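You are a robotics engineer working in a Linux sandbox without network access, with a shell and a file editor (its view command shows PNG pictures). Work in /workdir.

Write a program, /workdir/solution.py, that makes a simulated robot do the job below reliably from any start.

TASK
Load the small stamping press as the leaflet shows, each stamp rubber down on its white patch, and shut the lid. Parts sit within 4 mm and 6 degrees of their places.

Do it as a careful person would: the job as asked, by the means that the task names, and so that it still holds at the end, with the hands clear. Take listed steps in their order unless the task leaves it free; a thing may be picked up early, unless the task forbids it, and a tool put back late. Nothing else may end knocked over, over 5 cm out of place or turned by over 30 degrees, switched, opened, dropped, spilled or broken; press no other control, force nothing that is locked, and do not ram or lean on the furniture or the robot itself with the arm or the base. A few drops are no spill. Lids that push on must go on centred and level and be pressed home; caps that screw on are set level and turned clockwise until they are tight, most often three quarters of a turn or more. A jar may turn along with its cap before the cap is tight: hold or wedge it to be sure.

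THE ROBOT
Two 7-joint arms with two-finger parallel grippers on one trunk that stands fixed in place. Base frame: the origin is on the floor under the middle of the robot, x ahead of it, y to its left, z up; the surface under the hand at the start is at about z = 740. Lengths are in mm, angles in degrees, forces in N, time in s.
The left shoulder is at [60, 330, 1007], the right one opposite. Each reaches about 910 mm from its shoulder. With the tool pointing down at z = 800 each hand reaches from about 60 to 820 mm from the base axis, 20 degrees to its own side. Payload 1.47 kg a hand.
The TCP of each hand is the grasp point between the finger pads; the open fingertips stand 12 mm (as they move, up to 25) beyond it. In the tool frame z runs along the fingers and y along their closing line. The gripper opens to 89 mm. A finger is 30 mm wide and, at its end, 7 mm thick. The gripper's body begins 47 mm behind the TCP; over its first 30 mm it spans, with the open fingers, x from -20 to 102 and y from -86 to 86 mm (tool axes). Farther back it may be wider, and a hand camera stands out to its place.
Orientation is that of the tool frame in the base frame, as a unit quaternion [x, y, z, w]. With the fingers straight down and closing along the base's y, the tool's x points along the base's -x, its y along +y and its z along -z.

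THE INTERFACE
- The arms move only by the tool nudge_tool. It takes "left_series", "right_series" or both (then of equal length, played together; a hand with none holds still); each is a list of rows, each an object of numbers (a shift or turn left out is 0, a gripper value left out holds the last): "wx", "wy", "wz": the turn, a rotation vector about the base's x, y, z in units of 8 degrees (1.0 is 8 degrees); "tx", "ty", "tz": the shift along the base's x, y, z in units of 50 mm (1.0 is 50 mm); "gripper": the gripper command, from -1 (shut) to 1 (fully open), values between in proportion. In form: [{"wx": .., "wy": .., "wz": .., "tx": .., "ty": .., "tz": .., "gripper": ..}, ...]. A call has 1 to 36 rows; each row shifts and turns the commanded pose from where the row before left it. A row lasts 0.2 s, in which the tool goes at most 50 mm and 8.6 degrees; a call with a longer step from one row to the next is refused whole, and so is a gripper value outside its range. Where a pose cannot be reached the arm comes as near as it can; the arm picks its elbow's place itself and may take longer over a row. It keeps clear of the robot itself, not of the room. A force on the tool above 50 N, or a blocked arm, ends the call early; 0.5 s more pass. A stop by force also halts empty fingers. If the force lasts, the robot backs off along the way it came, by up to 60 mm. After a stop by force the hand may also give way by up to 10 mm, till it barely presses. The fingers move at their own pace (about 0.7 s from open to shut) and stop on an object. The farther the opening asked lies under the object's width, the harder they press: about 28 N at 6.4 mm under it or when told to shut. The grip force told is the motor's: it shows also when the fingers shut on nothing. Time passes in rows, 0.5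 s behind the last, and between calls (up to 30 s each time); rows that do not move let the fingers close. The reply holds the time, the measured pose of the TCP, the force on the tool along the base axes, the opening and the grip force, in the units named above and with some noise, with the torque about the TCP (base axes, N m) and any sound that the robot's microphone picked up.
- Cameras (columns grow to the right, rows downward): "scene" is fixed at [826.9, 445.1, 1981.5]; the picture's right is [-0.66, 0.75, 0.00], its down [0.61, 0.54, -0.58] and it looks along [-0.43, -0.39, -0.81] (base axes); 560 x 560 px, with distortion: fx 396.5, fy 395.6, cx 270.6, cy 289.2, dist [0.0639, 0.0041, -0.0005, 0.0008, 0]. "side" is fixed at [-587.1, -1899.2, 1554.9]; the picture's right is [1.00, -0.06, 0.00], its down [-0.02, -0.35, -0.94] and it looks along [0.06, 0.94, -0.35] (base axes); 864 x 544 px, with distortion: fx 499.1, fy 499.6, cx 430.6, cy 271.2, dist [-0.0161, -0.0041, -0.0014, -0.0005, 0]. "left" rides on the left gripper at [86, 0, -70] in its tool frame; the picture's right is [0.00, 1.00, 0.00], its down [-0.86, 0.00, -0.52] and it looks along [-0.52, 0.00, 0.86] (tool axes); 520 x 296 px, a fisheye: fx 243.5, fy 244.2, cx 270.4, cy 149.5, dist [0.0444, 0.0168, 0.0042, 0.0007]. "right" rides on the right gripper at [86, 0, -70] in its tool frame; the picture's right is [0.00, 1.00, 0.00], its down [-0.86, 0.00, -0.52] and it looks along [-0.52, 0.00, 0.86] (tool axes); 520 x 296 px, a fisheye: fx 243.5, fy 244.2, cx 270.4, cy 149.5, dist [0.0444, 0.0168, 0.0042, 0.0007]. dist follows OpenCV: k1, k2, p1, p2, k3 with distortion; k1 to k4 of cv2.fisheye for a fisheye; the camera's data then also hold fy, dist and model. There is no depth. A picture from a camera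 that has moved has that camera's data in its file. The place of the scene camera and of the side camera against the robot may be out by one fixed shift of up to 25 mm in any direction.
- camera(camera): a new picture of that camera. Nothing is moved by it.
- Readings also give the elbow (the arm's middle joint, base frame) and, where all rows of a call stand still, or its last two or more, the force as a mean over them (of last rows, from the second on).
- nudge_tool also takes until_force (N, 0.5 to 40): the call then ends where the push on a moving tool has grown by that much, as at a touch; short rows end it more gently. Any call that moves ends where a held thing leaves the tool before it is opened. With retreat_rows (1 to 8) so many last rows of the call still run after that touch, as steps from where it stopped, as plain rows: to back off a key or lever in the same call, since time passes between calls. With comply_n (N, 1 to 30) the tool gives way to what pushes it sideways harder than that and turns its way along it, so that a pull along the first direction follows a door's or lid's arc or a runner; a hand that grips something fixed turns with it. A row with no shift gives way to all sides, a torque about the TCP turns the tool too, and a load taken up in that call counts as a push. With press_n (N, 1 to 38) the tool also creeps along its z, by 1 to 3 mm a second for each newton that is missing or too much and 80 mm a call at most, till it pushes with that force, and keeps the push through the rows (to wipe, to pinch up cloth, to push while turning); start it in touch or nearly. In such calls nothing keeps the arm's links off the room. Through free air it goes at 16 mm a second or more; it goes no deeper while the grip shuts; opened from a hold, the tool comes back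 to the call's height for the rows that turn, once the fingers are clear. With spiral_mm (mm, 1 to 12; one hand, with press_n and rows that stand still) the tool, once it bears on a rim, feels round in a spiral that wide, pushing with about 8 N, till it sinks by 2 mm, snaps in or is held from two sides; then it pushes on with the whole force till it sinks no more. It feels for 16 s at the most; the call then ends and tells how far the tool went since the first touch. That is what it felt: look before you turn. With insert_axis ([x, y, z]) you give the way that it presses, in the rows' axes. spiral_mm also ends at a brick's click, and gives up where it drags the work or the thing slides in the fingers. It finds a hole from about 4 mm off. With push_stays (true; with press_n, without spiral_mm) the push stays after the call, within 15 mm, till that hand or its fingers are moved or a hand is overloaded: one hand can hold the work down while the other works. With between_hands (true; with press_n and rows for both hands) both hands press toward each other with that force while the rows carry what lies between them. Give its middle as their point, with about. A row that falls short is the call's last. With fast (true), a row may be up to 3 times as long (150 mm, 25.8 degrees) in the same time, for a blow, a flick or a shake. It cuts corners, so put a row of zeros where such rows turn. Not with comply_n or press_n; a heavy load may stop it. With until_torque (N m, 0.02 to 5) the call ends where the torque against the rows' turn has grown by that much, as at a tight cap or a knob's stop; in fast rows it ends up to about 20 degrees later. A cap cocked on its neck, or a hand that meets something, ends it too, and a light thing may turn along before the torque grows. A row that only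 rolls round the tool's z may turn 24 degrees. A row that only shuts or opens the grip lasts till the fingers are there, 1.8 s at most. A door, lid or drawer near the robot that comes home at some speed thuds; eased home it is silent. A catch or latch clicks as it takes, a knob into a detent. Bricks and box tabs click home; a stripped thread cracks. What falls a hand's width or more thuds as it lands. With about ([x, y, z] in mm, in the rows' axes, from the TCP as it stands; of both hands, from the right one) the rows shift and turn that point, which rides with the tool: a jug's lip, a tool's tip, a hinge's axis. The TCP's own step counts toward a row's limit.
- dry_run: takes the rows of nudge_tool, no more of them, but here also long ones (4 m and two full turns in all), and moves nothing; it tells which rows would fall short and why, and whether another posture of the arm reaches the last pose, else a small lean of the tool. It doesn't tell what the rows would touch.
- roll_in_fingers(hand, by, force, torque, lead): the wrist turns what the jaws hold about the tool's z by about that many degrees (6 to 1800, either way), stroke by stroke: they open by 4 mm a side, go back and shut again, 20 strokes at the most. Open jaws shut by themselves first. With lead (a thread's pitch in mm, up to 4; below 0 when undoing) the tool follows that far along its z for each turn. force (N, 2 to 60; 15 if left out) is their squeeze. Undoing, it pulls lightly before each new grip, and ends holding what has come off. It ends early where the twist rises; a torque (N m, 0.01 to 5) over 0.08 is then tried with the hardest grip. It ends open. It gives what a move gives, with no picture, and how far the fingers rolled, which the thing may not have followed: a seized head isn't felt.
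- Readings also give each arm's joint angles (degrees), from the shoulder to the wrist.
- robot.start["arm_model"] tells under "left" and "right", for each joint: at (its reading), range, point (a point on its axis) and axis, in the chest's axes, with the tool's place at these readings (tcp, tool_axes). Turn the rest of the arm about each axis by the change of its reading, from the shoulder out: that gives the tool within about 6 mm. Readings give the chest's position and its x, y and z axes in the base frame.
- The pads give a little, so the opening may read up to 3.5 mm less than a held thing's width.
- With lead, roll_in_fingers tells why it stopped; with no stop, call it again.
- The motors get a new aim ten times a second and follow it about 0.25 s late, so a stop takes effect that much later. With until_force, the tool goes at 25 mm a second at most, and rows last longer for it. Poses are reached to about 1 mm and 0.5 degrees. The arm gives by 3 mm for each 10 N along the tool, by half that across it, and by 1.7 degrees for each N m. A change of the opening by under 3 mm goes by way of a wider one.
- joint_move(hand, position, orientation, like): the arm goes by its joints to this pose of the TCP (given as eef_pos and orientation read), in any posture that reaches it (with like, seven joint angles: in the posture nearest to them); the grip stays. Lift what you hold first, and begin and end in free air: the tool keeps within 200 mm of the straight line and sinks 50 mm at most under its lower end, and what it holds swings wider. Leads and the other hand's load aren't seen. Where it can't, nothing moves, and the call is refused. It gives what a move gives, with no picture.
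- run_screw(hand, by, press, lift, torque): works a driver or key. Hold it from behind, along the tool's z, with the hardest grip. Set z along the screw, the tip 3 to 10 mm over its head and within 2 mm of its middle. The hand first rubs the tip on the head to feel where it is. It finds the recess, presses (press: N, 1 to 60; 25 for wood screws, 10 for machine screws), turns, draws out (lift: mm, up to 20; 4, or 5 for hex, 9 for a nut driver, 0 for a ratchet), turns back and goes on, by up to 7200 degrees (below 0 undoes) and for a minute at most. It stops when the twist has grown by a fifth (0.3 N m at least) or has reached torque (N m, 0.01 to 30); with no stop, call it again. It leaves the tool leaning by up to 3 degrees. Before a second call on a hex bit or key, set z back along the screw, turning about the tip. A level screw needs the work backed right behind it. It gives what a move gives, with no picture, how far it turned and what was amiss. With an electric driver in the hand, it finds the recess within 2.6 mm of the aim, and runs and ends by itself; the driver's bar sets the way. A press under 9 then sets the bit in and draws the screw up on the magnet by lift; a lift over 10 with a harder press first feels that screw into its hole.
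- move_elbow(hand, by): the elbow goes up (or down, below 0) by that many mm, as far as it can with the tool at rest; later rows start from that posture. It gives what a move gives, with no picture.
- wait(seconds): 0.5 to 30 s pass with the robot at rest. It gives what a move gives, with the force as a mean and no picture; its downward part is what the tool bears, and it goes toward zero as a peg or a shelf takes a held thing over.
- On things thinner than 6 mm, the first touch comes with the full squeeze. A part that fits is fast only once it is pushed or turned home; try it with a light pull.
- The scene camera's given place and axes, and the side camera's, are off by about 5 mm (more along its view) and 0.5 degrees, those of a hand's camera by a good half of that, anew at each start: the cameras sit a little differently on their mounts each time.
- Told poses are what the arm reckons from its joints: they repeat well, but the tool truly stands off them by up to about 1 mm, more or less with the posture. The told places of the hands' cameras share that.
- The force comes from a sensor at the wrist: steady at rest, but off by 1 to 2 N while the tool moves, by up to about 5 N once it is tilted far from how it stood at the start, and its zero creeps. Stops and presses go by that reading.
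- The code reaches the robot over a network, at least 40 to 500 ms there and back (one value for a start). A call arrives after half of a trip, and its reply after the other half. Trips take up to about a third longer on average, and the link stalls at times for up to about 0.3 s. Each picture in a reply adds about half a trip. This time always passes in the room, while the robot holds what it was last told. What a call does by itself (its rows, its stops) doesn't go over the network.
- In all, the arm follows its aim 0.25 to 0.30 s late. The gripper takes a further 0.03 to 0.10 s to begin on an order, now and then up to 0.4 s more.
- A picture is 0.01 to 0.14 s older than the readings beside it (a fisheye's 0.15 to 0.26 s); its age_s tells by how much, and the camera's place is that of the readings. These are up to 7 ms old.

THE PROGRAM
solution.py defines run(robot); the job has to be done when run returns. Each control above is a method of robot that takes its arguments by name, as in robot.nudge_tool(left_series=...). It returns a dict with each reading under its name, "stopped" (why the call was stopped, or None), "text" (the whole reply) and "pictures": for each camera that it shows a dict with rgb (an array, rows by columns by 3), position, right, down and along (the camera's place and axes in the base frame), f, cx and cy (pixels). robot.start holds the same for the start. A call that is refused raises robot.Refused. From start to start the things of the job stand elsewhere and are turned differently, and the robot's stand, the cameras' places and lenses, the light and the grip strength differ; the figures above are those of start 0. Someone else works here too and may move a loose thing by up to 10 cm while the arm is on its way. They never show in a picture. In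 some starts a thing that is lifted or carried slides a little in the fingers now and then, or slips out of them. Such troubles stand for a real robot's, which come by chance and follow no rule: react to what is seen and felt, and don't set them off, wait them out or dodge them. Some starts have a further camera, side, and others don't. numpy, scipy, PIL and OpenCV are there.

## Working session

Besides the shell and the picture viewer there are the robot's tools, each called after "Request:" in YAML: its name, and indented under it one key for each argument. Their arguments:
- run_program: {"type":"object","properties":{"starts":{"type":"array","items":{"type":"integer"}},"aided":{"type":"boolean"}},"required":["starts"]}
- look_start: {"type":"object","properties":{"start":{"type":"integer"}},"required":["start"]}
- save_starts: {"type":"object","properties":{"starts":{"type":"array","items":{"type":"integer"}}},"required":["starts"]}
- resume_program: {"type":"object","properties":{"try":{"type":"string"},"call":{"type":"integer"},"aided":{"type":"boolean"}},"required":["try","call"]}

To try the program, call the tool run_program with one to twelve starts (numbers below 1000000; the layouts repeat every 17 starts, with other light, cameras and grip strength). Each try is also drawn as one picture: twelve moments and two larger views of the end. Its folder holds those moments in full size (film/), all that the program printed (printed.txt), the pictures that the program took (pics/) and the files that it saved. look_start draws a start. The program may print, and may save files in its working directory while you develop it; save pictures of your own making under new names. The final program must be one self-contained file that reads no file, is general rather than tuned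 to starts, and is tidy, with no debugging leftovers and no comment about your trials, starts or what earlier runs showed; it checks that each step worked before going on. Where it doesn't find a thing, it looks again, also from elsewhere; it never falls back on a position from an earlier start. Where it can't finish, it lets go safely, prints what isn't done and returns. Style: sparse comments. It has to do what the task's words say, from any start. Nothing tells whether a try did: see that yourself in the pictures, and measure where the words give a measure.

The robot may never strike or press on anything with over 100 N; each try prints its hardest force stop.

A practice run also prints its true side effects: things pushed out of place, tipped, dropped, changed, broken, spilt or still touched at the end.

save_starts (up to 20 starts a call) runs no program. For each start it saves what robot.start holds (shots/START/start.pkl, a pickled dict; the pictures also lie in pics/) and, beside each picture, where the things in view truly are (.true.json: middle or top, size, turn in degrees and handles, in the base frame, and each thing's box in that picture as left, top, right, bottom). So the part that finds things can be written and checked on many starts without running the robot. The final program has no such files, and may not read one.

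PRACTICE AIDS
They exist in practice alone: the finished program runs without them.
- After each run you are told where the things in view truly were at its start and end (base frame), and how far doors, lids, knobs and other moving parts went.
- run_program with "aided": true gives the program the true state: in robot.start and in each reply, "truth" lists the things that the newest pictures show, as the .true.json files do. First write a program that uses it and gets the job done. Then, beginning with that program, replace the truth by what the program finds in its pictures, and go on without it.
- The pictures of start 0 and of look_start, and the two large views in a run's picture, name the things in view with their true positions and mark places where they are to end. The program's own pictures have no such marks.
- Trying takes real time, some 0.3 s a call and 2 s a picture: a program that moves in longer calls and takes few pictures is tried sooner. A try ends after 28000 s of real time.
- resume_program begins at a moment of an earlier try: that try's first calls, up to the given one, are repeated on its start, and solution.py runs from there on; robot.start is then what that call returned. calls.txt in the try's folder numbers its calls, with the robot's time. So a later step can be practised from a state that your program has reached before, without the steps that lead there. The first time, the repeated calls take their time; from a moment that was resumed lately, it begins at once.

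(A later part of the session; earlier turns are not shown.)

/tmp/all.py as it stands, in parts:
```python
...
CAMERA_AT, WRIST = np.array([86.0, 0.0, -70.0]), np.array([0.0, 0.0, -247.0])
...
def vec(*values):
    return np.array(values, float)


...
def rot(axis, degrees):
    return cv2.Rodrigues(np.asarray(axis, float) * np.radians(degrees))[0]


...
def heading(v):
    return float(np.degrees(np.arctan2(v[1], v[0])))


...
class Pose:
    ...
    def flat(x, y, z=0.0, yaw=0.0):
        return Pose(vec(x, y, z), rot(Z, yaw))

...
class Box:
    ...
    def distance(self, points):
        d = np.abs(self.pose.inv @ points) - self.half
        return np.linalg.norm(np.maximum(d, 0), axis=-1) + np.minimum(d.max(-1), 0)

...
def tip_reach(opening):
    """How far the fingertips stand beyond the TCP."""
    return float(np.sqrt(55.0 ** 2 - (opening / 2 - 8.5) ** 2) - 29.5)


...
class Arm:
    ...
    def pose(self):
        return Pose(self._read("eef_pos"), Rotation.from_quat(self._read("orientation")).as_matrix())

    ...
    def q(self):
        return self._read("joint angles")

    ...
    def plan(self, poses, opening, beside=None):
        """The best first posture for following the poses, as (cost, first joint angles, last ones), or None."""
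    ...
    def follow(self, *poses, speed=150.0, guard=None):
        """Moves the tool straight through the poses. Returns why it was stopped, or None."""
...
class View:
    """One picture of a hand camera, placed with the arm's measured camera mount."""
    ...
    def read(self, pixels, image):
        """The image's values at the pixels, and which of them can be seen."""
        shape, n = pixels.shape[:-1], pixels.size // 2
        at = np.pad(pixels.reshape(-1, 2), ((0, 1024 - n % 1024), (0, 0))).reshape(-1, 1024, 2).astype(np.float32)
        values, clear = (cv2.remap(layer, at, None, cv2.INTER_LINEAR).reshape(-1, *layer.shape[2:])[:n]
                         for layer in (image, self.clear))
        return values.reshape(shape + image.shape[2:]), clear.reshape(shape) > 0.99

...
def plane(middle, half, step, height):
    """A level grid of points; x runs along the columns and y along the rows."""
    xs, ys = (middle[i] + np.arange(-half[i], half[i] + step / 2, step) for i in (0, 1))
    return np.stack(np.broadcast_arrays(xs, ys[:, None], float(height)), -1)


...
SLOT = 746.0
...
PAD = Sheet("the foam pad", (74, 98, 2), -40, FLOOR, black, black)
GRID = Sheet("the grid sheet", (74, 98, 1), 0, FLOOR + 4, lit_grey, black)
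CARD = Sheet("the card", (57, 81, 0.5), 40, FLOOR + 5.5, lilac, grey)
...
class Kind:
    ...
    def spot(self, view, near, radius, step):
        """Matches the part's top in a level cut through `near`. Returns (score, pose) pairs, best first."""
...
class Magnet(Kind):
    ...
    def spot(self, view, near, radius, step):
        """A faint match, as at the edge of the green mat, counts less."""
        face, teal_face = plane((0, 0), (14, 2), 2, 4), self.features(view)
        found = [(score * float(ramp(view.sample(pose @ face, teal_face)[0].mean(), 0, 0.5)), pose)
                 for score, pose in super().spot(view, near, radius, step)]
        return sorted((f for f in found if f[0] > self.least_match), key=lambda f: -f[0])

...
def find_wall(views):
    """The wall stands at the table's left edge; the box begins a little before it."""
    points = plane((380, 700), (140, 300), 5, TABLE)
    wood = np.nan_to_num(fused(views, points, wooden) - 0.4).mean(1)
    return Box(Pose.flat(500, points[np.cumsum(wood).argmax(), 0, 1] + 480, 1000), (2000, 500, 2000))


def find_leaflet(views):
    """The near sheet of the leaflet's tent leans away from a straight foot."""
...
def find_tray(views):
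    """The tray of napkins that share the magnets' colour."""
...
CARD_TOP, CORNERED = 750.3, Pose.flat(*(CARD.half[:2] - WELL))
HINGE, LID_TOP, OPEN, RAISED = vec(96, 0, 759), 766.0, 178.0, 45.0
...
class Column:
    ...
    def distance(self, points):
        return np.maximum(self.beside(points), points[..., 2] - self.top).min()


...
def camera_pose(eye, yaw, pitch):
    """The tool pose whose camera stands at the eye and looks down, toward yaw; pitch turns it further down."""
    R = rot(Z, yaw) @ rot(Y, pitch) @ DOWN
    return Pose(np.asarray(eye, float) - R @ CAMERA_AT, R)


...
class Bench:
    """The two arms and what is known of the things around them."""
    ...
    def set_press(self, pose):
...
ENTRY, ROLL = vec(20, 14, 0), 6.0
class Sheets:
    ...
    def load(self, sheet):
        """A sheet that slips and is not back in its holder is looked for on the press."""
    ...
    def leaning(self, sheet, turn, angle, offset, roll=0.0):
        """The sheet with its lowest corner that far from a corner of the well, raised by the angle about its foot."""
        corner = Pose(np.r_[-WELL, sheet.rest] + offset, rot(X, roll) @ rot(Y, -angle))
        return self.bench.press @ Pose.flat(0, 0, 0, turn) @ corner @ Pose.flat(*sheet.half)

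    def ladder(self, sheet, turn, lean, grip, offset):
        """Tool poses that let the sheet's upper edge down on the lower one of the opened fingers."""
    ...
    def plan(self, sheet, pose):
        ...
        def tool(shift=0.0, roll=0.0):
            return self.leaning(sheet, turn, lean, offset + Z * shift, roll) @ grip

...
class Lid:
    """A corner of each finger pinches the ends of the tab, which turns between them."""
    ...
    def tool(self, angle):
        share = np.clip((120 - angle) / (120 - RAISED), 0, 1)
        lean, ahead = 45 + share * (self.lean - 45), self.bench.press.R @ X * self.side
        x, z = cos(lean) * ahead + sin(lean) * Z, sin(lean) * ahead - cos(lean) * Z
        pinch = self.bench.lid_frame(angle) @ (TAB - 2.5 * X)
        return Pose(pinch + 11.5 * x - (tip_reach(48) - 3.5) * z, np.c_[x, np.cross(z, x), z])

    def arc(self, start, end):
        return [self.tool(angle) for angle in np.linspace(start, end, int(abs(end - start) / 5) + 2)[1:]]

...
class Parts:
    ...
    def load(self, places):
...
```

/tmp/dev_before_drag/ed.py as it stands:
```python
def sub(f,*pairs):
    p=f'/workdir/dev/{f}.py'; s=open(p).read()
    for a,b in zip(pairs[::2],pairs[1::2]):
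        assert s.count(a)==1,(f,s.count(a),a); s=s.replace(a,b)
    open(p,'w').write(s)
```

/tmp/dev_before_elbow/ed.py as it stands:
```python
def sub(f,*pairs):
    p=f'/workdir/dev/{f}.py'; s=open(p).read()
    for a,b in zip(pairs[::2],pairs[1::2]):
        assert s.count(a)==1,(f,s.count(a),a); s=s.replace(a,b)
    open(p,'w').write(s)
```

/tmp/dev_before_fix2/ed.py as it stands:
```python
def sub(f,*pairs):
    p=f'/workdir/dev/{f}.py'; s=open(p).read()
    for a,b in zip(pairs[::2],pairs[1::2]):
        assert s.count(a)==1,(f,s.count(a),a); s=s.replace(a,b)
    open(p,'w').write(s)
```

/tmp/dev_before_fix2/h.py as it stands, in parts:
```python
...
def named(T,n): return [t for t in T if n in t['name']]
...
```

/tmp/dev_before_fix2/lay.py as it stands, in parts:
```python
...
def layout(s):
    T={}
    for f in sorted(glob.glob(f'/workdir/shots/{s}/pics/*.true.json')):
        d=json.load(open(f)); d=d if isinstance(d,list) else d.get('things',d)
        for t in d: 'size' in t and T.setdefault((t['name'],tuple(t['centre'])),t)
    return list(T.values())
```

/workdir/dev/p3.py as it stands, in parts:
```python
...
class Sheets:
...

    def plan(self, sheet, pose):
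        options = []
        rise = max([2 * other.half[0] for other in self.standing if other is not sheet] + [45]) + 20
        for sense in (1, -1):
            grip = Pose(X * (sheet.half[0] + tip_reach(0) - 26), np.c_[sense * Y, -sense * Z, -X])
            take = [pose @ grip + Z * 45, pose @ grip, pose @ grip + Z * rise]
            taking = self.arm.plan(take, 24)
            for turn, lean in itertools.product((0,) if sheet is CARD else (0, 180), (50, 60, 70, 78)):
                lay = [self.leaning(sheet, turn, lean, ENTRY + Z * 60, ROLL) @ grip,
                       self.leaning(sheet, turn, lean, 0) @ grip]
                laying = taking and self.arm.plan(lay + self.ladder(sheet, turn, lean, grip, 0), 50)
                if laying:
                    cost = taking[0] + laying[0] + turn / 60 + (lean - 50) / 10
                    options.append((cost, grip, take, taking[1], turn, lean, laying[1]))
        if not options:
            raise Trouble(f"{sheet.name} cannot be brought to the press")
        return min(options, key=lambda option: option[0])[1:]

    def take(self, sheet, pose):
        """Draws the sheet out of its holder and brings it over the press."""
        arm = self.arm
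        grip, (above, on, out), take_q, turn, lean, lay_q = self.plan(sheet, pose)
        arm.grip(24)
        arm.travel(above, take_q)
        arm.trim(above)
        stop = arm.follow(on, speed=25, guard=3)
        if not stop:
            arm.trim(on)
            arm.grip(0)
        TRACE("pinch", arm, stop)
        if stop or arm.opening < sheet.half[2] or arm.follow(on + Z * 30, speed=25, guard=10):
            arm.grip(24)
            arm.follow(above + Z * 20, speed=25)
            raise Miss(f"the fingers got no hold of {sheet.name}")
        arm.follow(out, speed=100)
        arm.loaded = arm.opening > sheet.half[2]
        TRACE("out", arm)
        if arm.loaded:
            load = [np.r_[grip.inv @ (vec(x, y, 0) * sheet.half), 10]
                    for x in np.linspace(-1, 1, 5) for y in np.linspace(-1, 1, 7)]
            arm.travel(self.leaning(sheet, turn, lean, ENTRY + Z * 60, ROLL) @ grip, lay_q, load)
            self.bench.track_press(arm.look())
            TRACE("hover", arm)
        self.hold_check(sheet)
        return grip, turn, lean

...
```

```bash
cd /workdir && cat dev/h.py; cat dev/t_plan.py | head -60; for d in runs/0*_start{4,21,38,55,72,89,106,123,208,225,310,327,1007}; do [ -f $d/printed.txt ] && echo $d $(head -c 100 $d/printed.txt | head -1); done 2>/dev/null | tail -20
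```

```text
import sys,pickle,glob,time,types
sys.path.insert(0,'/workdir/dev')
from ut import save,grid,gam
import os
PARTS=[f for f in ('p1','p2a','p2','p2c','p2d','p2e','p3','p3b','p3c') if os.path.exists(f'/workdir/dev/{f}.py')]
exec(compile(''.join(open(f'/workdir/dev/{f}.py').read() for f in PARTS),'/tmp/all.py','exec'))
open('/tmp/all.py','w').write(''.join(open(f'/workdir/dev/{f}.py').read() for f in PARTS))
def TRACE(*a): pass
np.set_printoptions(suppress=True,precision=2,linewidth=200)
def loadrun(d):
    D=pickle.load(open(d+'/log.pkl','rb'))
    arms={s:types.SimpleNamespace(side=s,mount=np.zeros(6),gain=np.ones(3)) for s in ('left','right')}
    views=[]
    for e in D['log']:
        v=View(e['pic'],arms[e['side']],Pose(*e['tool']),e['opening']); v.tag=e['tag']; v.extra=e.get('extra'); v.truth=e['truth']; views.append(v)
    T={}
    for t in list(D['truth'])+[t for e in D['log'] for t in (e['truth'] or [])]: T.setdefault((t['name'],tuple(t['centre'])),t)
    return arms,views,list(T.values())
def named(T,n): return [t for t in T if n in t['name']]
def true_press(T):
    pr=named(T,'stamping press')[0]; return Pose.flat(*pr['centre'][:2],0,pr['yaw'])@Pose.flat(-3.5,0)
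RUNS=[d for d in sorted(glob.glob('/workdir/runs/01[01]_start*')) if os.path.exists(d+'/log.pkl') and os.path.getsize(d+'/log.pkl')>1e6]
def u8(x): return np.clip(x,0,255).astype(np.uint8)
def starts(d,arms):
    out=[]
    for s in ('left','right'):
        import json
        p=json.load(open(f'{d}/pics/000_{s}.json')); p['rgb']=cv2.imread(f'{d}/pics/000_{s}.png')[...,::-1]
        R=np.array([p['right'],p['down'],p['along']]).T@np.array([[0,1,0],[-0.8556,0,-0.5176],[-0.5176,0,0.8556]])
        v=View(p,arms[s],Pose(np.array(p['position'])-R@CAMERA_AT,R),88.8); v.tag='start'; out.append(v); arms[s].gain=measure_cast(v)
    return out
def calibrated(d):
    arms,views,T=loadrun(d); S=starts(d,arms)
    c=find_press(S+[v for v in views if v.tag=='survey'][:2]); P={}
    for s in ('right','left'):
        P[s],q=fit_marks([v for v in views if v.tag in('press','survey') and v.arm.side==s],c,press_marks,(20,20,0,0,0,5),(12,8,4,2,2),True)
    return arms,views,T,S,P
NAMED=dict(star=STAR,butterfly=BUTTERFLY,daisy=DAISY,greeting=GREETING,leaf=LEAF,heart=HEART)
def tilt(p): return np.degrees(np.arccos(np.clip(p.R[2,2],-1,1)))
def overlay(v,items,c,half=60,s=3):
    u=v.project(c); x,y=int(u[0])-half,int(u[1])-half
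    M=np.array([[s,0,-x*s],[0,s,-y*s]],float); im=cv2.warpAffine(gam(u8(v.rgb),.8),M,(2*half*s,2*half*s),flags=cv2.INTER_CUBIC)
    for pts in items:
        for q in v.project(pts): cv2.circle(im,(int(round((q[0]-x)*s)),int(round((q[1]-y)*s))),1,(255,0,0),-1)
    return im
def replay(d):
    arms,views,T=loadrun(d); D=pickle.load(open(d+'/log.pkl','rb'))['log']
    for v,e in zip(views,D):
        v.t=e['t']; v.press=e['press'] and Pose(*e['press']); v.card=e['card'] and Pose(*e['card']); v.arm.mount,v.arm.gain=e['extra']
    return arms,views,T
exec(open('/workdir/dev/h.py').read()); exec(open('/workdir/dev/lay.py').read())
def fake(s):
    T=layout(s); st=pickle.load(open(f'/workdir/shots/{s}/start.pkl','rb'))
    b=Bench(types.SimpleNamespace(start=st,Refused=KeyError)); b.set_press(true_press(T))
    arms={'left':b.left,'right':b.right}; S=starts(f'/workdir/shots/{s}',arms)
    b.room.update(wall=find_wall(S),leaflet=find_leaflet(S),tray=None)
    b.left.parked=False; b.right.parked=True
    return b,T
for s in map(int,sys.argv[1:]):
    t0=time.time(); b,T=fake(s); out=f'{s:2d} '
    sh=Sheets.__new__(Sheets); sh.bench,sh.arm,sh.room,sh.standing=b,b.right,b.room,[PAD,GRID,CARD]
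    for sheet,n in ((PAD,'foam'),(GRID,'grid'),(CARD,'card')):
        t=named(T,n)[0]; a=wrap(t['yaw'],180); a=a if abs(a)<45 else wrap(a+90,180)
        pose=Pose(vec(*t['centre']),rot(Z,a)@np.c_[Z,X,Y]); find_sheet=lambda *a:pose
        cam=types.SimpleNamespace(camera=lambda:pose); sh.spot([cam]*3,sheet)
        top,front=sh.holder@vec(sheet.slot,0,2*sheet.half[0]),sh.holder.R[:,0]
        out+=''.join(str(next((i for i,(sense,back) in enumerate(itertools.product((1,-1),(0,40,80,120))) if b.right.plan([camera_pose(top+(front*ahead+Z)*(190-back/4)-X*back,heading(-front*sense),20-36*ahead*sense)],89)),'!')) for ahead in (.55,0,-.45))
        del b.room[sheet]
        try: r=sh.plan(sheet,pose); out+=f'{sheet.name[4:8]}({r[3]},{r[4]}) '
        except Trouble as e: out+=f'!!{e} '
        sh.standing.remove(sheet)
    b.card=CORNERED; lid=Lid(b); P=Parts(b,lid); P.__dict__['bare']=plane((520,150),(200,300),10,TABLE).reshape(-1,3)
    for t in named(T,'teal magnet'): P.known.append(Part(MAGNET,Pose.flat(*t['centre'],t['yaw'])@Pose(np.zeros(3),rot(X,90*(t['tilt']==90)))))
    for n,k in NAMED.items():
        for t in named(T,n): P.known.append(Part(k,Pose.flat(*t['centre'],t['yaw']+180)))
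    out+='\n    '
    for place in PLACES:
        c=sorted(P.loose(place.kind),key=lambda p:P.covered(p,20))
        if not c: out+='? '; continue
        part=c[0]; goals=[P.goal(place)@Pose.flat(0,0,0,t) for t in ((0,180) if place.kind is MAGNET else (0,))]
        tag=place.kind.name.split()[1][:4]
        if P.covered(part): tag+='-COV'; b.lid_angle=RAISED
        if part.on_side:
            P.shift=lambda part,move:setattr(part,'pose',move.goal)
            for _ in range(2):
                if part.on_side: tag+='-top%d'%P.topple(part)
        m=P.plan(part,goals)
        if not m:
            P.shift=lambda part,move:setattr(part,'pose',move.goal)
            tag+='-relay%d'%P.relay(part,goals); m=P.plan(part,goals)
        b.lid_angle=OPEN
        out+=tag+(f':{m.arm.side[0]}{m.grip.cost:.1f}/{min(c.distance(m.goal@m.grip.tool@finger_points(m.grip.width+14)) for c in P.columns(part)):.0f} ' if m else '!!NONE ')
        part.pose=goals[0]; P.placed[place]=part
    o=[]
    for arm,lid.side in itertools.product((b.left,b.right),(1,-1)):
        pl=arm.plan([lid.tool(OPEN)+Z*50,lid.tool(OPEN)]+lid.arc(OPEN,0)[::-4][::-1],62)
        if pl: o.append(f'{arm.side[0]}{lid.side}:{pl[0]:.1f}')
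    print(out,'lid',o,f'{time.time()-t0:.0f}s',flush=True)
runs/028_start38 Not done: foam pad, grid sheet, card, magnets, stamps, shutting the lid (the right camera gets no st
runs/032_start55 Not done: stamps, shutting the lid (the parts do not stay in their places).
runs/034_start72 The press is loaded and shut.
runs/036_start89 The press is loaded and shut.
runs/037_start106 The press is loaded and shut.
runs/040_start123 fo391.6/y-76 gr360.6/y79/t90 li324.5/y-73/t90 te407.3/y-16 te377.8/y-16 te324.8/y74 te248.3/y74 st27
runs/041_start123 fo1.5 gr0.3 li58.7 te407.3/y-16 te378.1/y-16 te325.1/y74 te248.3/y74 st274.2/y110 bu374.9/y125 da416
runs/049_start208 The press is loaded and shut.
runs/058_start225 The press is loaded and shut.
runs/054_start310 Not done: magnets, stamps, shutting the lid (a magnet cannot be brought to its place).
runs/055_start310 fo1.1 gr0.7 li0.7 te407.3/y-16 te378.0/y-16 te325.0/y74 te248.3/y74 st274.2/y110 bu374.9/y125 da416.
runs/056_start310 fo1.1 gr0.3 li0.7 te2.4 te1.7 te1.9 te0.5 st274.2/y110 bu368.8/y137 da416.6/y110 gr184.5/y110 le354.
runs/057_start310 The press is loaded and shut.
runs/047_start1007 The press is loaded and shut.
```

```bash
cd /workdir && cat > /tmp/t242.py <<'E'
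exec(open('/workdir/dev/h.py').read())
d='/workdir/runs/'+sys.argv[1]
st=pickle.load(open('/workdir/shots/0/start.pkl','rb')); st.pop('pictures',None)
b=Bench(types.SimpleNamespace(start=st)); log=pickle.load(open(d+'/log.pkl','rb'))['log']
V=[View(e['pic'],getattr(b,e['side']),Pose(*e['tool']),e['opening']) for e in log[:40]]
for a in (b.left,b.right): a.mount,a.gain=[x for x in log[:30] if x['side']==a.side][-1]['extra']
b.overview=V[2:7]; b.room.update(wall=find_wall(V[:2]),leaflet=find_leaflet(V[:7]))
b.room['tray']=find_tray([v for v in V[:7] if v.arm is b.left])
print([(round(e['t']),e['tag']) for e in log[:30]])
k=[i for i,e in enumerate(log) if e['tag']=='see'][:3]; print(k)
b.set_press(Pose(*log[k[0]]['press']))
sh=Sheets(b); pose=sh.spot([V[i] for i in k],PAD); print(pose.p,pose.R,b.press.p,b.press.yaw)
for n,x in b.room.items(): print(getattr(n,'name',n),x and (x.pose.p,round(x.pose.yaw),x.half))
del b.room[PAD]; sheet=PAD
rise = max([2 * other.half[0] for other in sh.standing if other is not sheet] + [45]) + 20
for sense in (1,-1):
    grip = Pose(X * (sheet.half[0] + tip_reach(0) - 26), np.c_[sense * Y, -sense * Z, -X])
    take = [pose @ grip + Z * 45, pose @ grip, pose @ grip + Z * rise]
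    t=b.right.plan(take,24); print(sense,'take',t and t[0],[np.linalg.norm(p@WRIST-b.right.chain.shoulder) for p in take])
    for turn, lean in itertools.product((0, 180), (50, 60, 70, 78)):
        lay = [sh.leaning(sheet, turn, lean, ENTRY + Z * 60, ROLL) @ grip, sh.leaning(sheet, turn, lean, 0) @ grip]
        l=b.right.plan(lay + sh.ladder(sheet, turn, lean, grip, 0), 50); print('   ',turn,lean,l and l[0])
E
python3 /tmp/t242.py 059_start242; python3 /tmp/t242.py 058_start225 | grep -v "^ *[01]"
```

```text
[(0, 'survey'), (0, 'survey'), (8, 'survey'), (10, 'survey'), (16, 'survey'), (22, 'survey'), (28, 'survey'), (36, 'calibrate'), (41, 'calibrate'), (46, 'calibrate'), (51, 'calibrate'), (60, 'calibrate'), (64, 'calibrate'), (68, 'calibrate'), (72, 'calibrate'), (78, 'look_over'), (82, 'look_over'), (88, 'look_over'), (92, 'see'), (95, 'see'), (97, 'see')]
[18, 19, 20]
[ 689.38 -472.09  819.5 ] [[ 0.    0.99  0.12]
 [-0.   -0.12  0.99]
 [ 1.   -0.01  0.  ]] [582.4  -96.76   0.  ] 159.67964710806493
wall (array([ 500., 1050., 1000.]), 0, (2000, 500, 2000))
leaflet (array([938.2 , -91.43, 844.63]), 2, (60, 212, 152))
tray (array([667.17, 453.75, 765.  ]), 180, (110, 67, 25))
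press (array([577.71, -95.02, 745.  ]), 160, (97, 116, 20))
lid (array([405.15, -31.12, 760.25]), -20, (94, 115, 2.5))
holder (array([ 694.07, -432.36,  756.  ]), 83, (58, 108, 17))
the foam pad (array([ 689.38, -472.09,  820.  ]), 83, array([  4, 100,  76]))
the grid sheet (array([ 694.07, -432.36,  820.  ]), 83, array([  3, 100,  76]))
the card (array([ 698.77, -392.64,  803.  ]), 83, array([ 2.5, 83. , 59. ]))
1 take None [np.float64(670.8095381229831), np.float64(660.3276048491729), np.float64(713.2933041276198)]
    0 50 3.7591056199627304
    0 60 2.0
    0 70 1.0
    0 78 0.7495056613813234
    180 50 None
    180 60 None
    180 70 0.0
    180 78 0.0
-1 take None [np.float64(670.8095381229831), np.float64(660.3276048491729), np.float64(713.2933041276198)]
    0 50 0.0
    0 60 0.0
    0 70 0.0
    0 78 0.0
    180 50 None
    180 60 None
    180 70 0.0
    180 78 0.0
[(0, 'survey'), (0, 'survey'), (8, 'survey'), (12, 'survey'), (18, 'survey'), (25, 'survey'), (31, 'survey'), (39, 'calibrate'), (44, 'calibrate'), (50, 'calibrate'), (56, 'calibrate'), (65, 'calibrate'), (70, 'calibrate'), (74, 'calibrate'), (78, 'calibrate'), (85, 'look_over'), (90, 'look_over'), (96, 'look_over'), (100, 'see'), (104, 'see'), (107, 'see'), (141, 'take'), (187, 'look_over'), (247, 'look_over'), (263, 'see'), (266, 'see'), (270, 'see'), (295, 'take'), (344, 'look_over'), (361, 'see')]
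[18, 19, 20]
[ 688.5  -471.56  821.02] [[ 0.    0.99  0.11]
 [ 0.01 -0.11  0.99]
 [ 1.   -0.   -0.01]] [580.92 -96.52   0.  ] 159.86937971016255
wall (array([ 500., 1060., 1000.]), 0, (2000, 500, 2000))
leaflet (array([936.81, -90.35, 844.63]), 2, (60, 212, 152))
tray (array([669.85, 459.37, 765.  ]), 179, (110, 67, 25))
press (array([576.23, -94.8 , 745.  ]), 160, (97, 116, 20))
lid (array([403.46, -31.47, 760.25]), -20, (94, 115, 2.5))
holder (array([ 693.01, -431.82,  756.  ]), 84, (58, 108, 17))
the foam pad (array([ 688.5 , -471.56,  820.  ]), 84, array([  4, 100,  76]))
the grid sheet (array([ 693.01, -431.82,  820.  ]), 84, array([  3, 100,  76]))
the card (array([ 697.52, -392.07,  803.  ]), 84, array([ 2.5, 83. , 59. ]))
-1 take 3.906152937930192 [np.float64(669.3618710786077), np.float64(658.7531099587944), np.float64(712.194521851071)]
```

```bash
cd /workdir && cat dev/lay.py | head -20; cat > /tmp/lays.py <<'E'
exec(open('/workdir/dev/h.py').read()); exec(open('/workdir/dev/lay.py').read())
for s in range(17):
    T=layout(s); f=lambda n:(lambda c: c and (c[0]['centre'][:2],c[0]['yaw']))(named(T,n))
    print(s,'press',f('stamping press'),'grid',f('grid'),'board',f('stamp board'),'leaflet',f('leaflet'))
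E
python3 /tmp/lays.py
```

```text
import json
def layout(s):
    T={}
    for f in sorted(glob.glob(f'/workdir/shots/{s}/pics/*.true.json')):
        d=json.load(open(f)); d=d if isinstance(d,list) else d.get('things',d)
        for t in d: 'size' in t and T.setdefault((t['name'],tuple(t['centre'])),t)
    return list(T.values())
0 press ([484.0, 15.0], 122.0) grid ([613.0, -316.0], -98.0) board ([610.0, 300.0], -90.0) leaflet []
1 press ([651.0, 10.0], 151.0) grid ([639.0, -340.0], -86.0) board ([660.0, 300.0], -90.0) leaflet []
2 press ([616.0, -42.0], 89.0) grid ([589.0, -317.0], -108.0) board [] leaflet []
3 press ([501.0, -25.0], 129.0) grid ([579.0, -326.0], -93.0) board [] leaflet []
4 press ([579.0, -95.0], 160.0) grid ([693.0, -432.0], -96.0) board [] leaflet []
5 press ([678.0, -73.0], -90.0) grid ([648.0, -451.0], -78.0) board [] leaflet []
6 press ([550.0, -2.0], 92.0) grid ([626.0, -282.0], -67.0) board ([660.0, 350.0], -90.0) leaflet []
7 press ([608.0, -35.0], 171.0) grid ([606.0, -292.0], -77.0) board ([610.0, 350.0], -90.0) leaflet []
8 press ([524.0, -30.0], 114.0) grid ([574.0, -349.0], -95.0) board [] leaflet []
9 press ([555.0, 65.0], -73.0) grid ([639.0, -290.0], 91.0) board [] leaflet []
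10 press ([406.0, 0.0], 79.0) grid ([562.0, -268.0], -114.0) board [] leaflet []
11 press ([587.0, -175.0], 165.0) grid ([610.0, -410.0], -98.0) board [] leaflet []
12 press ([604.0, -25.0], 148.0) grid ([672.0, -330.0], -81.0) board ([660.0, 300.0], -90.0) leaflet []
13 press ([589.0, -37.0], 122.0) grid ([637.0, -333.0], -102.0) board [] leaflet []
14 press ([517.0, -57.0], 106.0) grid ([578.0, -317.0], -90.0) board ([610.0, 300.0], -90.0) leaflet []
15 press ([562.0, -157.0], 82.0) grid ([602.0, -433.0], -81.0) board ([610.0, 200.0], -90.0) leaflet []
16 press ([448.0, -65.0], 74.0) grid ([617.0, -386.0], -95.0) board ([610.0, 250.0], -90.0) leaflet []
```

```bash
cd /workdir && cat > /tmp/e.py <<'E'
exec(open('/workdir/dev/ed.py').read())
sub('p3',
'''    def plan(self, sheet, pose):
        options = []
        rise = max([2 * other.half[0] for other in self.standing if other is not sheet] + [45]) + 20
        for sense in (1, -1):
            grip = Pose(X * (sheet.half[0] + tip_reach(0) - 26), np.c_[sense * Y, -sense * Z, -X])
            take = [pose @ grip + Z * 45, pose @ grip, pose @ grip + Z * rise]
            taking = self.arm.plan(take, 24)
''',
'''    def plan(self, sheet, pose):
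        """A far sheet is drawn nearer, along its slot, as it rises past the others."""
        options, nearer = [], pose.R[:, 1] * -np.sign(pose.R[0, 1])
        rise = max([2 * other.half[0] for other in self.standing if other is not sheet] + [45]) + 20
        for sense, back in itertools.product((1, -1), (0, 90)):
            grip = Pose(X * (sheet.half[0] + tip_reach(0) - 26), np.c_[sense * Y, -sense * Z, -X])
            take = [pose @ grip + shift for shift in (Z * 45, 0, Z * 45, Z * rise + nearer * back)]
            taking = self.arm.plan(take, 24)
''',
'''cost = taking[0] + laying[0] + turn / 60 + (lean - 50) / 10''',
'''cost = taking[0] + laying[0] + turn / 60 + (lean - 50) / 10 + back / 90''',
'''grip, (above, on, out), take_q''','''grip, (above, on, *out), take_q''',
'''arm.follow(out, speed=100)''','''arm.follow(*out, speed=100)''')
E
python3 /tmp/e.py; cat > dev/t_rand.py <<'E'
exec(open('/workdir/dev/h.py').read())
import multiprocessing as mp
cv2.setNumThreads(1)
st=pickle.load(open('/workdir/shots/0/start.pkl','rb')); st.pop('pictures',None)
def job(i):
    global find_sheet
    r=np.random.default_rng(i); b=Bench(types.SimpleNamespace(start=st,Refused=KeyError))
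    oy=r.uniform(-100,50); ox=r.uniform(0,50)
    while True:
        H=Pose.flat(r.uniform(560,675)+ox,r.uniform(-360,-315)+oy,SLOT,90+r.uniform(-25,25))
        P=Pose.flat(r.uniform(400,640)+ox,r.uniform(-80,40)+oy,0,r.choice([r.uniform(70,175),r.uniform(-100,-65),r.uniform(0,360)],p=[.6,.2,.2]))
        b.set_press(P); hb=Box(H+Z*10,(58,108,17)); leaflet=Box(Pose.flat(885+ox,oy,844.6,0),(60,212,152))
        pts=P@plane((0,0),(91,115),8,750).reshape(-1,3); lid=P@plane((190,0),(100,115),8,750).reshape(-1,3)
        if min(hb.distance(np.r_[pts,lid]).min(),leaflet.distance(np.r_[pts,lid]).min()+10)>20 and np.r_[pts,lid][:,0].min()>270: break
    b.room.update(wall=Box(Pose.flat(500,1150+oy,1000),(2000,500,2000)),leaflet=leaflet,tray=None); b.right.parked=True
    out=''; bad=False
    sh=Sheets.__new__(Sheets); sh.bench,sh.arm,sh.room,sh.standing=b,b.right,b.room,[PAD,GRID,CARD]
    for sheet in (PAD,GRID,CARD):
        pose=Pose(H@vec(sheet.slot,0,sheet.half[0]),rot(Z,H.yaw-90)@np.c_[Z,X,Y]); find_sheet=lambda *a:pose
        cam=types.SimpleNamespace(camera=lambda:pose); sh.spot([cam]*3,sheet)
        top,front=sh.holder@vec(sheet.slot,0,2*sheet.half[0]),sh.holder.R[:,0]
        v=''.join(str(next((i for i,(sense,back) in enumerate(itertools.product((1,-1),(0,40,80,120))) if b.right.plan([camera_pose(top+(front*ahead+Z)*(190-back/4)-X*back,heading(-front*sense),20-36*ahead*sense)],89)),'!')) for ahead in (.55,0,-.45))
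        out+=v; bad|='!' in v
        del b.room[sheet]
        try: q=sh.plan(sheet,pose); out+=f'{sheet.name[4:8]}({q[3]},{q[4]},{np.linalg.norm((q[1][-1].p-q[1][0].p)[:2]):.0f}) '
        except Trouble as e: out+=f'!!{sheet.name} '; bad=True
        sh.standing.remove(sheet)
    b.card=CORNERED; lid=Lid(b); o=[]
    for arm,lid.side in itertools.product((b.left,b.right),(1,-1)):
        pl=arm.plan([lid.tool(OPEN)+Z*50,lid.tool(OPEN)]+lid.arc(OPEN,0)[::-4][::-1],62)
        if pl: o.append(f'{arm.side[0]}{lid.side}:{pl[0]:.1f}')
    bad|=not o
    return bad,f'{i} P{P.p[:2].round()} {P.yaw:.0f} H{H.p[:2].round()} {H.yaw:.0f} '+out+str(o)
with mp.Pool(int(os.cpu_count())) as p: R=p.map(job,range(int(sys.argv[1])),1)
print(sum(b for b,_ in R),len(R),sum(',90)' in s for _,s in R))
for b,s in R:
    if b: print(s)
E
nproc; export OMP_NUM_THREADS=1 OPENBLAS_NUM_THREADS=1; time python3 dev/t_rand.py 160; python3 /tmp/t242.py 059_start242 >/dev/null
```

```text
2
12 160 20
5 P[656.  42.] 111 H[ 627. -320.] 114 002foam(180,50,0) 001grid(180,50,0) 000!!the card ['l-1:0.0']
21 P[666. -12.] 82 H[ 672. -339.] 97 001foam(180,50,0) 001grid(180,50,0) 000!!the card ['l-1:0.0']
28 P[675. -11.] 89 H[ 698. -295.] 69 000foam(180,50,0) 000grid(180,50,0) 000!!the card ['l-1:0.0']
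40 P[656. -13.] 106 H[ 703. -348.] 100 012foam(180,50,90) 012grid(180,50,0) 001!!the card ['l-1:0.0', 'r1:2.4']
46 P[579.  49.] 77 H[ 621. -288.] 68 000foam(180,50,0) 000grid(180,50,0) 000!!the card ['l-1:0.0']
62 P[660. -27.] 85 H[ 687. -356.] 100 012foam(180,50,90) 001grid(180,50,0) 001!!the card ['l-1:0.0']
64 P[657.  29.] 123 H[ 650. -287.] 67 000foam(180,78,0) 000grid(180,78,0) 000!!the card ['l-1:0.0']
82 P[668.  -3.] 102 H[ 628. -266.] 85 000foam(180,50,0) 000grid(180,50,0) 000!!the card ['l-1:0.0']
84 P[621.   8.] 100 H[ 691. -310.] 76 000foam(180,50,0) 000grid(180,50,0) 000!!the card ['l-1:0.0', 'r1:2.3']
101 P[639.  66.] 81 H[ 668. -292.] 80 000foam(180,50,0) 000grid(180,50,0) 000!!the card ['l-1:0.0']
104 P[616.  34.] 113 H[ 619. -329.] 84 000foam(180,50,0) 000grid(180,50,0) 000!!the card ['l-1:0.0', 'r1:0.1']
143 P[661. -72.] 82 H[ 667. -369.] 100 002foam(180,50,0) 001grid(180,50,0) 000!!the card ['l-1:0.0']
real	2m22.865s
user	4m38.560s
sys	0m0.188s
```

```bash
cd /workdir && sed -n 120,279p dev/p2.py
```

```text
# ---------------------------------------------------------------- finding the press

FRAME, WELL, RIM, FLOOR = vec(91, 115), vec(75, 99), 758.0, 744.0
DOT = vec(-83, -107, RIM)


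def spot_dot(view, pose, reach):
    patch = pose @ plane(DOT, (7 + reach, 7 + reach), 0.5, RIM)
    weight, seen = view.sample(patch, red(view))
    if not seen.all() or not 25 < weight.sum() / 4 < 160:
        return np.zeros((0, 3)), np.zeros((0, 2)), np.zeros((0, 2)), 0
    middle = view.project((patch * weight[..., None]).sum((0, 1)) / weight.sum())
    return np.tile(DOT, (12, 1)), np.tile(middle, (12, 1)), np.tile(np.eye(2), (6, 1)), 12


def press_marks(view, pose, reach):
    eye = pose.inv @ view.camera().p
    outer = outline((*FRAME, 8.5), eye, 8, Z * (RIM - 8.5))
    outer = outer[outer[:, 0, 0] < FRAME[0] - 1]
    if reach > 4:
        return [find_edges(view, pose, outer, grey(view), reach, 0.3), spot_dot(view, pose, reach)]
    inner, well = [np.zeros((0, 3, 3))], np.r_[WELL, 0]
    for side in (X, -X, Y, -Y):
        if (side * well - eye) @ side > 0.25 * (eye[2] - RIM):
            middle, run = side * well + Z * RIM, np.cross(Z, side) * well
            inner.append(line(middle - run, middle + run, -side, 8))
    return [find_edges(view, pose, outer, view.rgb, reach, 14), spot_dot(view, pose, reach),
            find_edges(view, pose, np.concatenate(inner), view.rgb.mean(2), reach, 6)]


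def find_press(views):
    """Tries a dark frame in every direction around each red dot."""
    rim, around = (np.concatenate([line((*a, RIM), (*b, RIM), Z, 12)[:, 0] for a, b in zip(c, np.roll(c, 1, 0))])
                   for c in ((FRAME + margin) * [(1, 1), (1, -1), (-1, -1), (-1, 1)] for margin in (-7, 14)))
    turns = np.array([rot(Z, yaw) for yaw in range(0, 360, 2)])
    greys, best = [grey(view) * (view.logs.mean(2) < np.percentile(view.logs, 70)) for view in views], (0.5, None)
    for view in views:
        for blob in blobs(red(view) * view.clear > 0.3):
            dot = view.onto(blob.mean(0)[::-1], RIM)
            if not 3 <= len(blob) < 400 or not 150 < dot[0] < 1000 or abs(dot[1]) > 700:
                continue
            shares = []
            for ring in (rim, around):
                points = dot + (ring - DOT) @ turns.transpose(0, 2, 1)
                values, seen = np.array([v.sample(points, g) for v, g in zip(views, greys)]).swapaxes(0, 1)
                shares.append((values * seen).sum((0, 2)) / np.maximum(seen.sum((0, 2)), 0.7 * len(ring)))
            score = shares[0] - shares[1]
            if score.max() > best[0]:
                R = turns[score.argmax()]
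                best = score.max(), Pose(dot - R @ DOT, R)
    return best[1]


# ---------------------------------------------------------------- finding the sheets in their holder

SLOT = 746.0


@dataclass(frozen=True)
class Sheet:
    """Its frame lies as the press's will: z is the face that ends up, and x points up while it stands in the holder."""
    name: str
    half: tuple
    slot: float
    rest: float
    face: callable
    back: callable


def black(view):
    return ramp(view.logs.mean(2) - np.percentile(view.logs, 70), -0.7, -1.0)


def lit_grey(view):
    return grey(view) * (1 - black(view))


PAD = Sheet("the foam pad", (74, 98, 2), -40, FLOOR, black, black)
GRID = Sheet("the grid sheet", (74, 98, 1), 0, FLOOR + 4, lit_grey, black)
CARD = Sheet("the card", (57, 81, 0.5), 40, FLOOR + 5.5, lilac, grey)


def agreed_steps(maps, yaw, gain=1):
    """Steps from row to row that all level maps show when they are turned by the yaw."""
    steps, seen, turn = [], [], cv2.getRotationMatrix2D((len(maps[0]) // 2,) * 2, yaw, 1)
    for image in (cv2.warpAffine(m, turn, m.shape[:2]) for m in maps):
        change = np.linalg.norm(cv2.Sobel(cv2.blur(image[..., :3], (5, 1)), -1, 0, 1), axis=2)
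        steps.append(cv2.dilate(np.tanh(gain * change), np.ones((3, 1))))
        seen.append(cv2.erode(image[..., 3], np.ones((5, 5))) > 0.99)
    return np.where(np.sum(seen, 0) >= 2, np.where(seen, steps, 1).min(0), 0.5).astype(np.float32)


def upper_edges(views, near, height, length):
    """Straight edges of that length that the views agree on at that height, as poses with z across the edge."""
    step, half, found = 2.0, 150, []
    maps = [np.dstack(view.sample(plane(near, (half * step,) * 2, step, height), view.logs)).astype(np.float32)
            for view in views]
    for yaw in range(-51, 52, 3):
        kernel = np.r_[np.full(12, -0.5 / 24), np.full(int(length / step), step / length), np.full(12, -0.5 / 24)]
        score = cv2.GaussianBlur(cv2.filter2D(agreed_steps(maps, yaw), -1, kernel[None]), (0, 0), 1)
        for row, column in np.argwhere((score > 0.35) & (score == cv2.dilate(score, np.ones((11, 41))))):
            R = rot(Z, yaw)
            middle = np.r_[near[:2], height] + R @ vec(column - half, row - half, 0) * step
            found.append((score[row, column], Pose(middle, R @ np.c_[Z, X, Y])))
    return sorted(found, key=lambda f: -f[0])[:60]


def find_sheet(views, sheet, near):
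    """Needs views of both its sides."""
    half = np.array(sheet.half, float)
    strip = plane((half[0] - 18, 0), (8, half[1] - 10), 4, 0)
    looks = [(view, sheet.face(view), sheet.back(view)) for view in views]

    def likeness(pose):
        shares = {1: [0], -1: [0]}
        for view, face, back in looks:
            sight = unit(view.camera().p - pose @ (X * half[0])) @ pose.R[:, 2]
            values, seen = view.sample(pose @ strip, face if sight > 0 else back)
            if abs(sight) > 0.12 and seen.mean() > 0.4:
                shares[np.sign(sight)].append(values[seen].mean())
        return min(1.0, 2.5 * max(shares[1]), 2.5 * max(shares[-1])) * (max(shares[1]) + max(shares[-1]) + 2) / 4

    def marks(view, pose, reach):
        edges = outline(half, pose.inv @ view.camera().p, 5)
        return [find_edges(view, pose, edges[edges[:, 0, 0] > half[0] - 55], view.rgb, reach, 10)]

    poses = [(score, edge @ Pose(-X * half[0], rot(X, flip)))
             for score, edge in upper_edges(views, near, SLOT + 2 * half[0], 2 * half[1]) for flip in (0, 180)]
    score, pose = max(((score * likeness(pose), pose) for score, pose in poses), key=lambda f: f[0], default=(0, None))
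    if score < 0.3:
        return None
    pose, share = fit_marks(views, pose, marks, (1, 10, 10, 4, 0.5, 0.5), (8, 4, 2, 2))
    return pose if share > 0.55 else None


def find_fallen(views, sheet, press):
    """A sheet that lies on the press, in the press's frame."""
    def marks(view, pose, reach):
        return [find_edges(view, pose, edges, view.rgb, reach, 6)]

    step, half, found = 2.0, 130, []
    edges = outline((*sheet.half[:2], 0), 100 * Z, 5, sheet.half[2] * Z)
    points = press @ plane((0, 0), (half * step,) * 2, step, RIM)
    maps = [np.dstack(view.sample(points, view.logs)).astype(np.float32) for view in views]
    for yaw in range(-48, 49, 3):
        score = 0
        for axis in (0, 1):
            kernel = np.zeros([int(2 * sheet.half[i] / step) + 1 for i in (1 - axis, axis)], np.float32)
            kernel[[0, -1]] = 0.25 / kernel.shape[1]
            agreed = cv2.filter2D(agreed_steps(maps, yaw + 90 * axis, 3), -1, kernel)
            score = score + np.rot90(agreed, -axis)
        for row, column in np.argwhere((score > 0.35) & (score == cv2.dilate(score, np.ones((11, 11))))):
            middle = rot(Z, yaw) @ vec(column - half, row - half, 0) * step
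            found.append((score[row, column], press @ Pose.flat(*middle[:2], RIM, yaw)))
    fits = [fit_marks(views, pose, marks, (10, 10, 6, 5, 5, 4), (8, 4, 2, 2))
            for _, pose in sorted(found, key=lambda f: -f[0])[:8]]
    pose, share = max(fits, key=lambda fit: fit[1], default=(None, 0))
    return press.inv @ pose if share > 0.5 else None
```

```bash
cd /workdir && cat > /tmp/need.py <<'E'
exec(open('/workdir/dev/h.py').read())
st=pickle.load(open('/workdir/shots/0/start.pkl','rb')); st.pop('pictures',None)
b=Bench(types.SimpleNamespace(start=st,Refused=KeyError))
sh=Sheets.__new__(Sheets); sh.bench,sh.arm,sh.room,sh.standing=b,b.right,b.room,[CARD]
for P in [(656,42,111),(666,-12,82),(675,-11,89),(656,-13,106),(579,49,77),(660,-27,85),(657,29,123),(668,-3,102),(621,8,100),(639,66,81),(616,34,113),(661,-72,82),(616,-45,89),(550,-5,92),(654,8,151),(591,-40,122)]:
    b.set_press(Pose.flat(P[0],P[1],0,P[2])); sheet=CARD
    grip = Pose(X * (sheet.half[0] + tip_reach(0) - 26), np.c_[Y, -Z, -X]); o=''
    for lean in (70,78):
        lay = [sh.leaning(sheet, 0, lean, ENTRY + Z * 60, ROLL) @ grip, sh.leaning(sheet, 0, lean, 0) @ grip]+sh.ladder(sheet,0,lean,grip,0)
        o+=str([int(np.linalg.norm(p@WRIST-b.right.chain.shoulder)) for p in lay])
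    print(P,o)
for H in [(627,-280),(672,-300),(698,-255),(703,-308),(690,-390)]:
    print(H,[int(np.linalg.norm(vec(H[0]+dx,H[1],746+114+45+247)-b.right.chain.shoulder)) for dx in (0,30,55)])
E
python3 /tmp/need.py; grep -h "lilac card" shots/9/pics/*.true.json | head -2 | cut -c1-300; python3 - <<'E'
exec(open('/workdir/dev/h.py').read()); exec(open('/workdir/dev/lay.py').read())
for s in (8,9): print([(t['name'],t['centre'],t['yaw']) for t in layout(s) if any(k in t['name'] for k in ('lilac','grid','foam','holder'))])
E
```

```text
(656, 42, 111) [771, 735, 733, 737, 740, 743, 745, 746, 752, 753][764, 726, 725, 728, 731, 733, 735, 736, 740, 742]
(666, -12, 82) [771, 731, 728, 739, 748, 755, 760, 763, 774, 775][746, 705, 702, 714, 724, 732, 737, 740, 750, 752]
(675, -11, 89) [775, 736, 734, 742, 750, 756, 760, 763, 772, 773][755, 714, 712, 721, 729, 736, 740, 743, 751, 753]
(656, -13, 106) [745, 708, 707, 711, 714, 717, 719, 721, 726, 728][737, 699, 697, 701, 704, 707, 709, 709, 714, 716]
(579, 49, 77) [734, 695, 691, 704, 716, 725, 731, 735, 748, 750][703, 660, 657, 672, 685, 696, 703, 707, 719, 721]
(660, -27, 85) [757, 717, 715, 724, 732, 739, 744, 746, 756, 758][735, 693, 691, 701, 710, 717, 722, 725, 734, 736]
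(657, 29, 123) [751, 719, 719, 718, 718, 718, 718, 718, 720, 722][754, 720, 721, 719, 718, 716, 716, 715, 716, 718]
(668, -3, 102) [763, 726, 725, 730, 734, 738, 741, 743, 749, 751][752, 713, 712, 717, 722, 725, 728, 729, 735, 737]
(621, 8, 100) [733, 694, 692, 699, 705, 709, 713, 715, 722, 724][718, 678, 676, 683, 689, 693, 697, 698, 706, 708]
(639, 66, 81) [791, 752, 748, 760, 771, 779, 785, 788, 800, 802][762, 720, 717, 731, 743, 752, 759, 762, 774, 776]
(616, 34, 113) [733, 696, 695, 699, 702, 704, 706, 707, 713, 714][726, 688, 687, 690, 693, 695, 696, 697, 702, 704]
(661, -72, 82) [739, 699, 696, 706, 714, 720, 725, 728, 737, 739][717, 675, 673, 683, 692, 699, 704, 706, 716, 718]
(616, -45, 89) [708, 668, 666, 674, 682, 688, 692, 695, 704, 706][689, 647, 645, 654, 662, 668, 672, 675, 683, 685]
(550, -5, 92) [674, 634, 631, 640, 648, 655, 660, 662, 672, 674][653, 610, 607, 618, 626, 633, 638, 641, 650, 652]
(654, 8, 151) [702, 680, 683, 673, 665, 659, 654, 652, 646, 647][727, 705, 708, 695, 685, 676, 670, 666, 660, 662]
(591, -40, 122) [661, 627, 627, 626, 626, 625, 625, 625, 627, 629][665, 630, 630, 628, 626, 624, 623, 623, 624, 626]
(627, -280) [587, 616, 640]
(672, -300) [629, 658, 683]
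(698, -255) [658, 687, 712]
(703, -308) [659, 688, 713]
(690, -390) [649, 678, 702]
{"time_s": 0.0, "things": [{"name": "small stamping press", "centre": [555.0, 65.0, 749.0], "size": [189.0, 230.0, 18.0], "yaw": -73.0, "tilt": 0, "foot_top_z": [740.0, 758.0], "box": [45, 158, 136, 239]}, {"name": "daisy rubber stamp", "centre": [745.0, 412.0, 752.0], "size": [40.0, 40.0, 8.0], "ya
{"time_s": 0.0, "things": [{"name": "small stamping press", "centre": [555.0, 65.0, 749.0], "size": [189.0, 230.0, 18.0], "yaw": -73.0, "tilt": 0, "foot_top_z": [740.0, 758.0], "box": [269, 47, 408, 213]}, {"name": "daisy rubber stamp", "centre": [745.0, 412.0, 752.0], "size": [40.0, 40.0, 8.0], "ya
[('lilac card panel', [578.0, -309.0, 803.0], -95.0), ('magnetic grid sheet', [574.0, -349.0, 820.0], -95.0), ('thick foam pad', [570.0, -389.0, 820.0], 85.0), ('sheet holder', [574.0, -349.0, 756.0], -95.0)]
[('lilac card panel', [638.0, -250.0, 803.0], -89.0), ('magnetic grid sheet', [639.0, -290.0, 820.0], 91.0), ('thick foam pad', [640.0, -330.0, 820.0], 92.0), ('sheet holder', [639.0, -290.0, 756.0], -89.0)]
```

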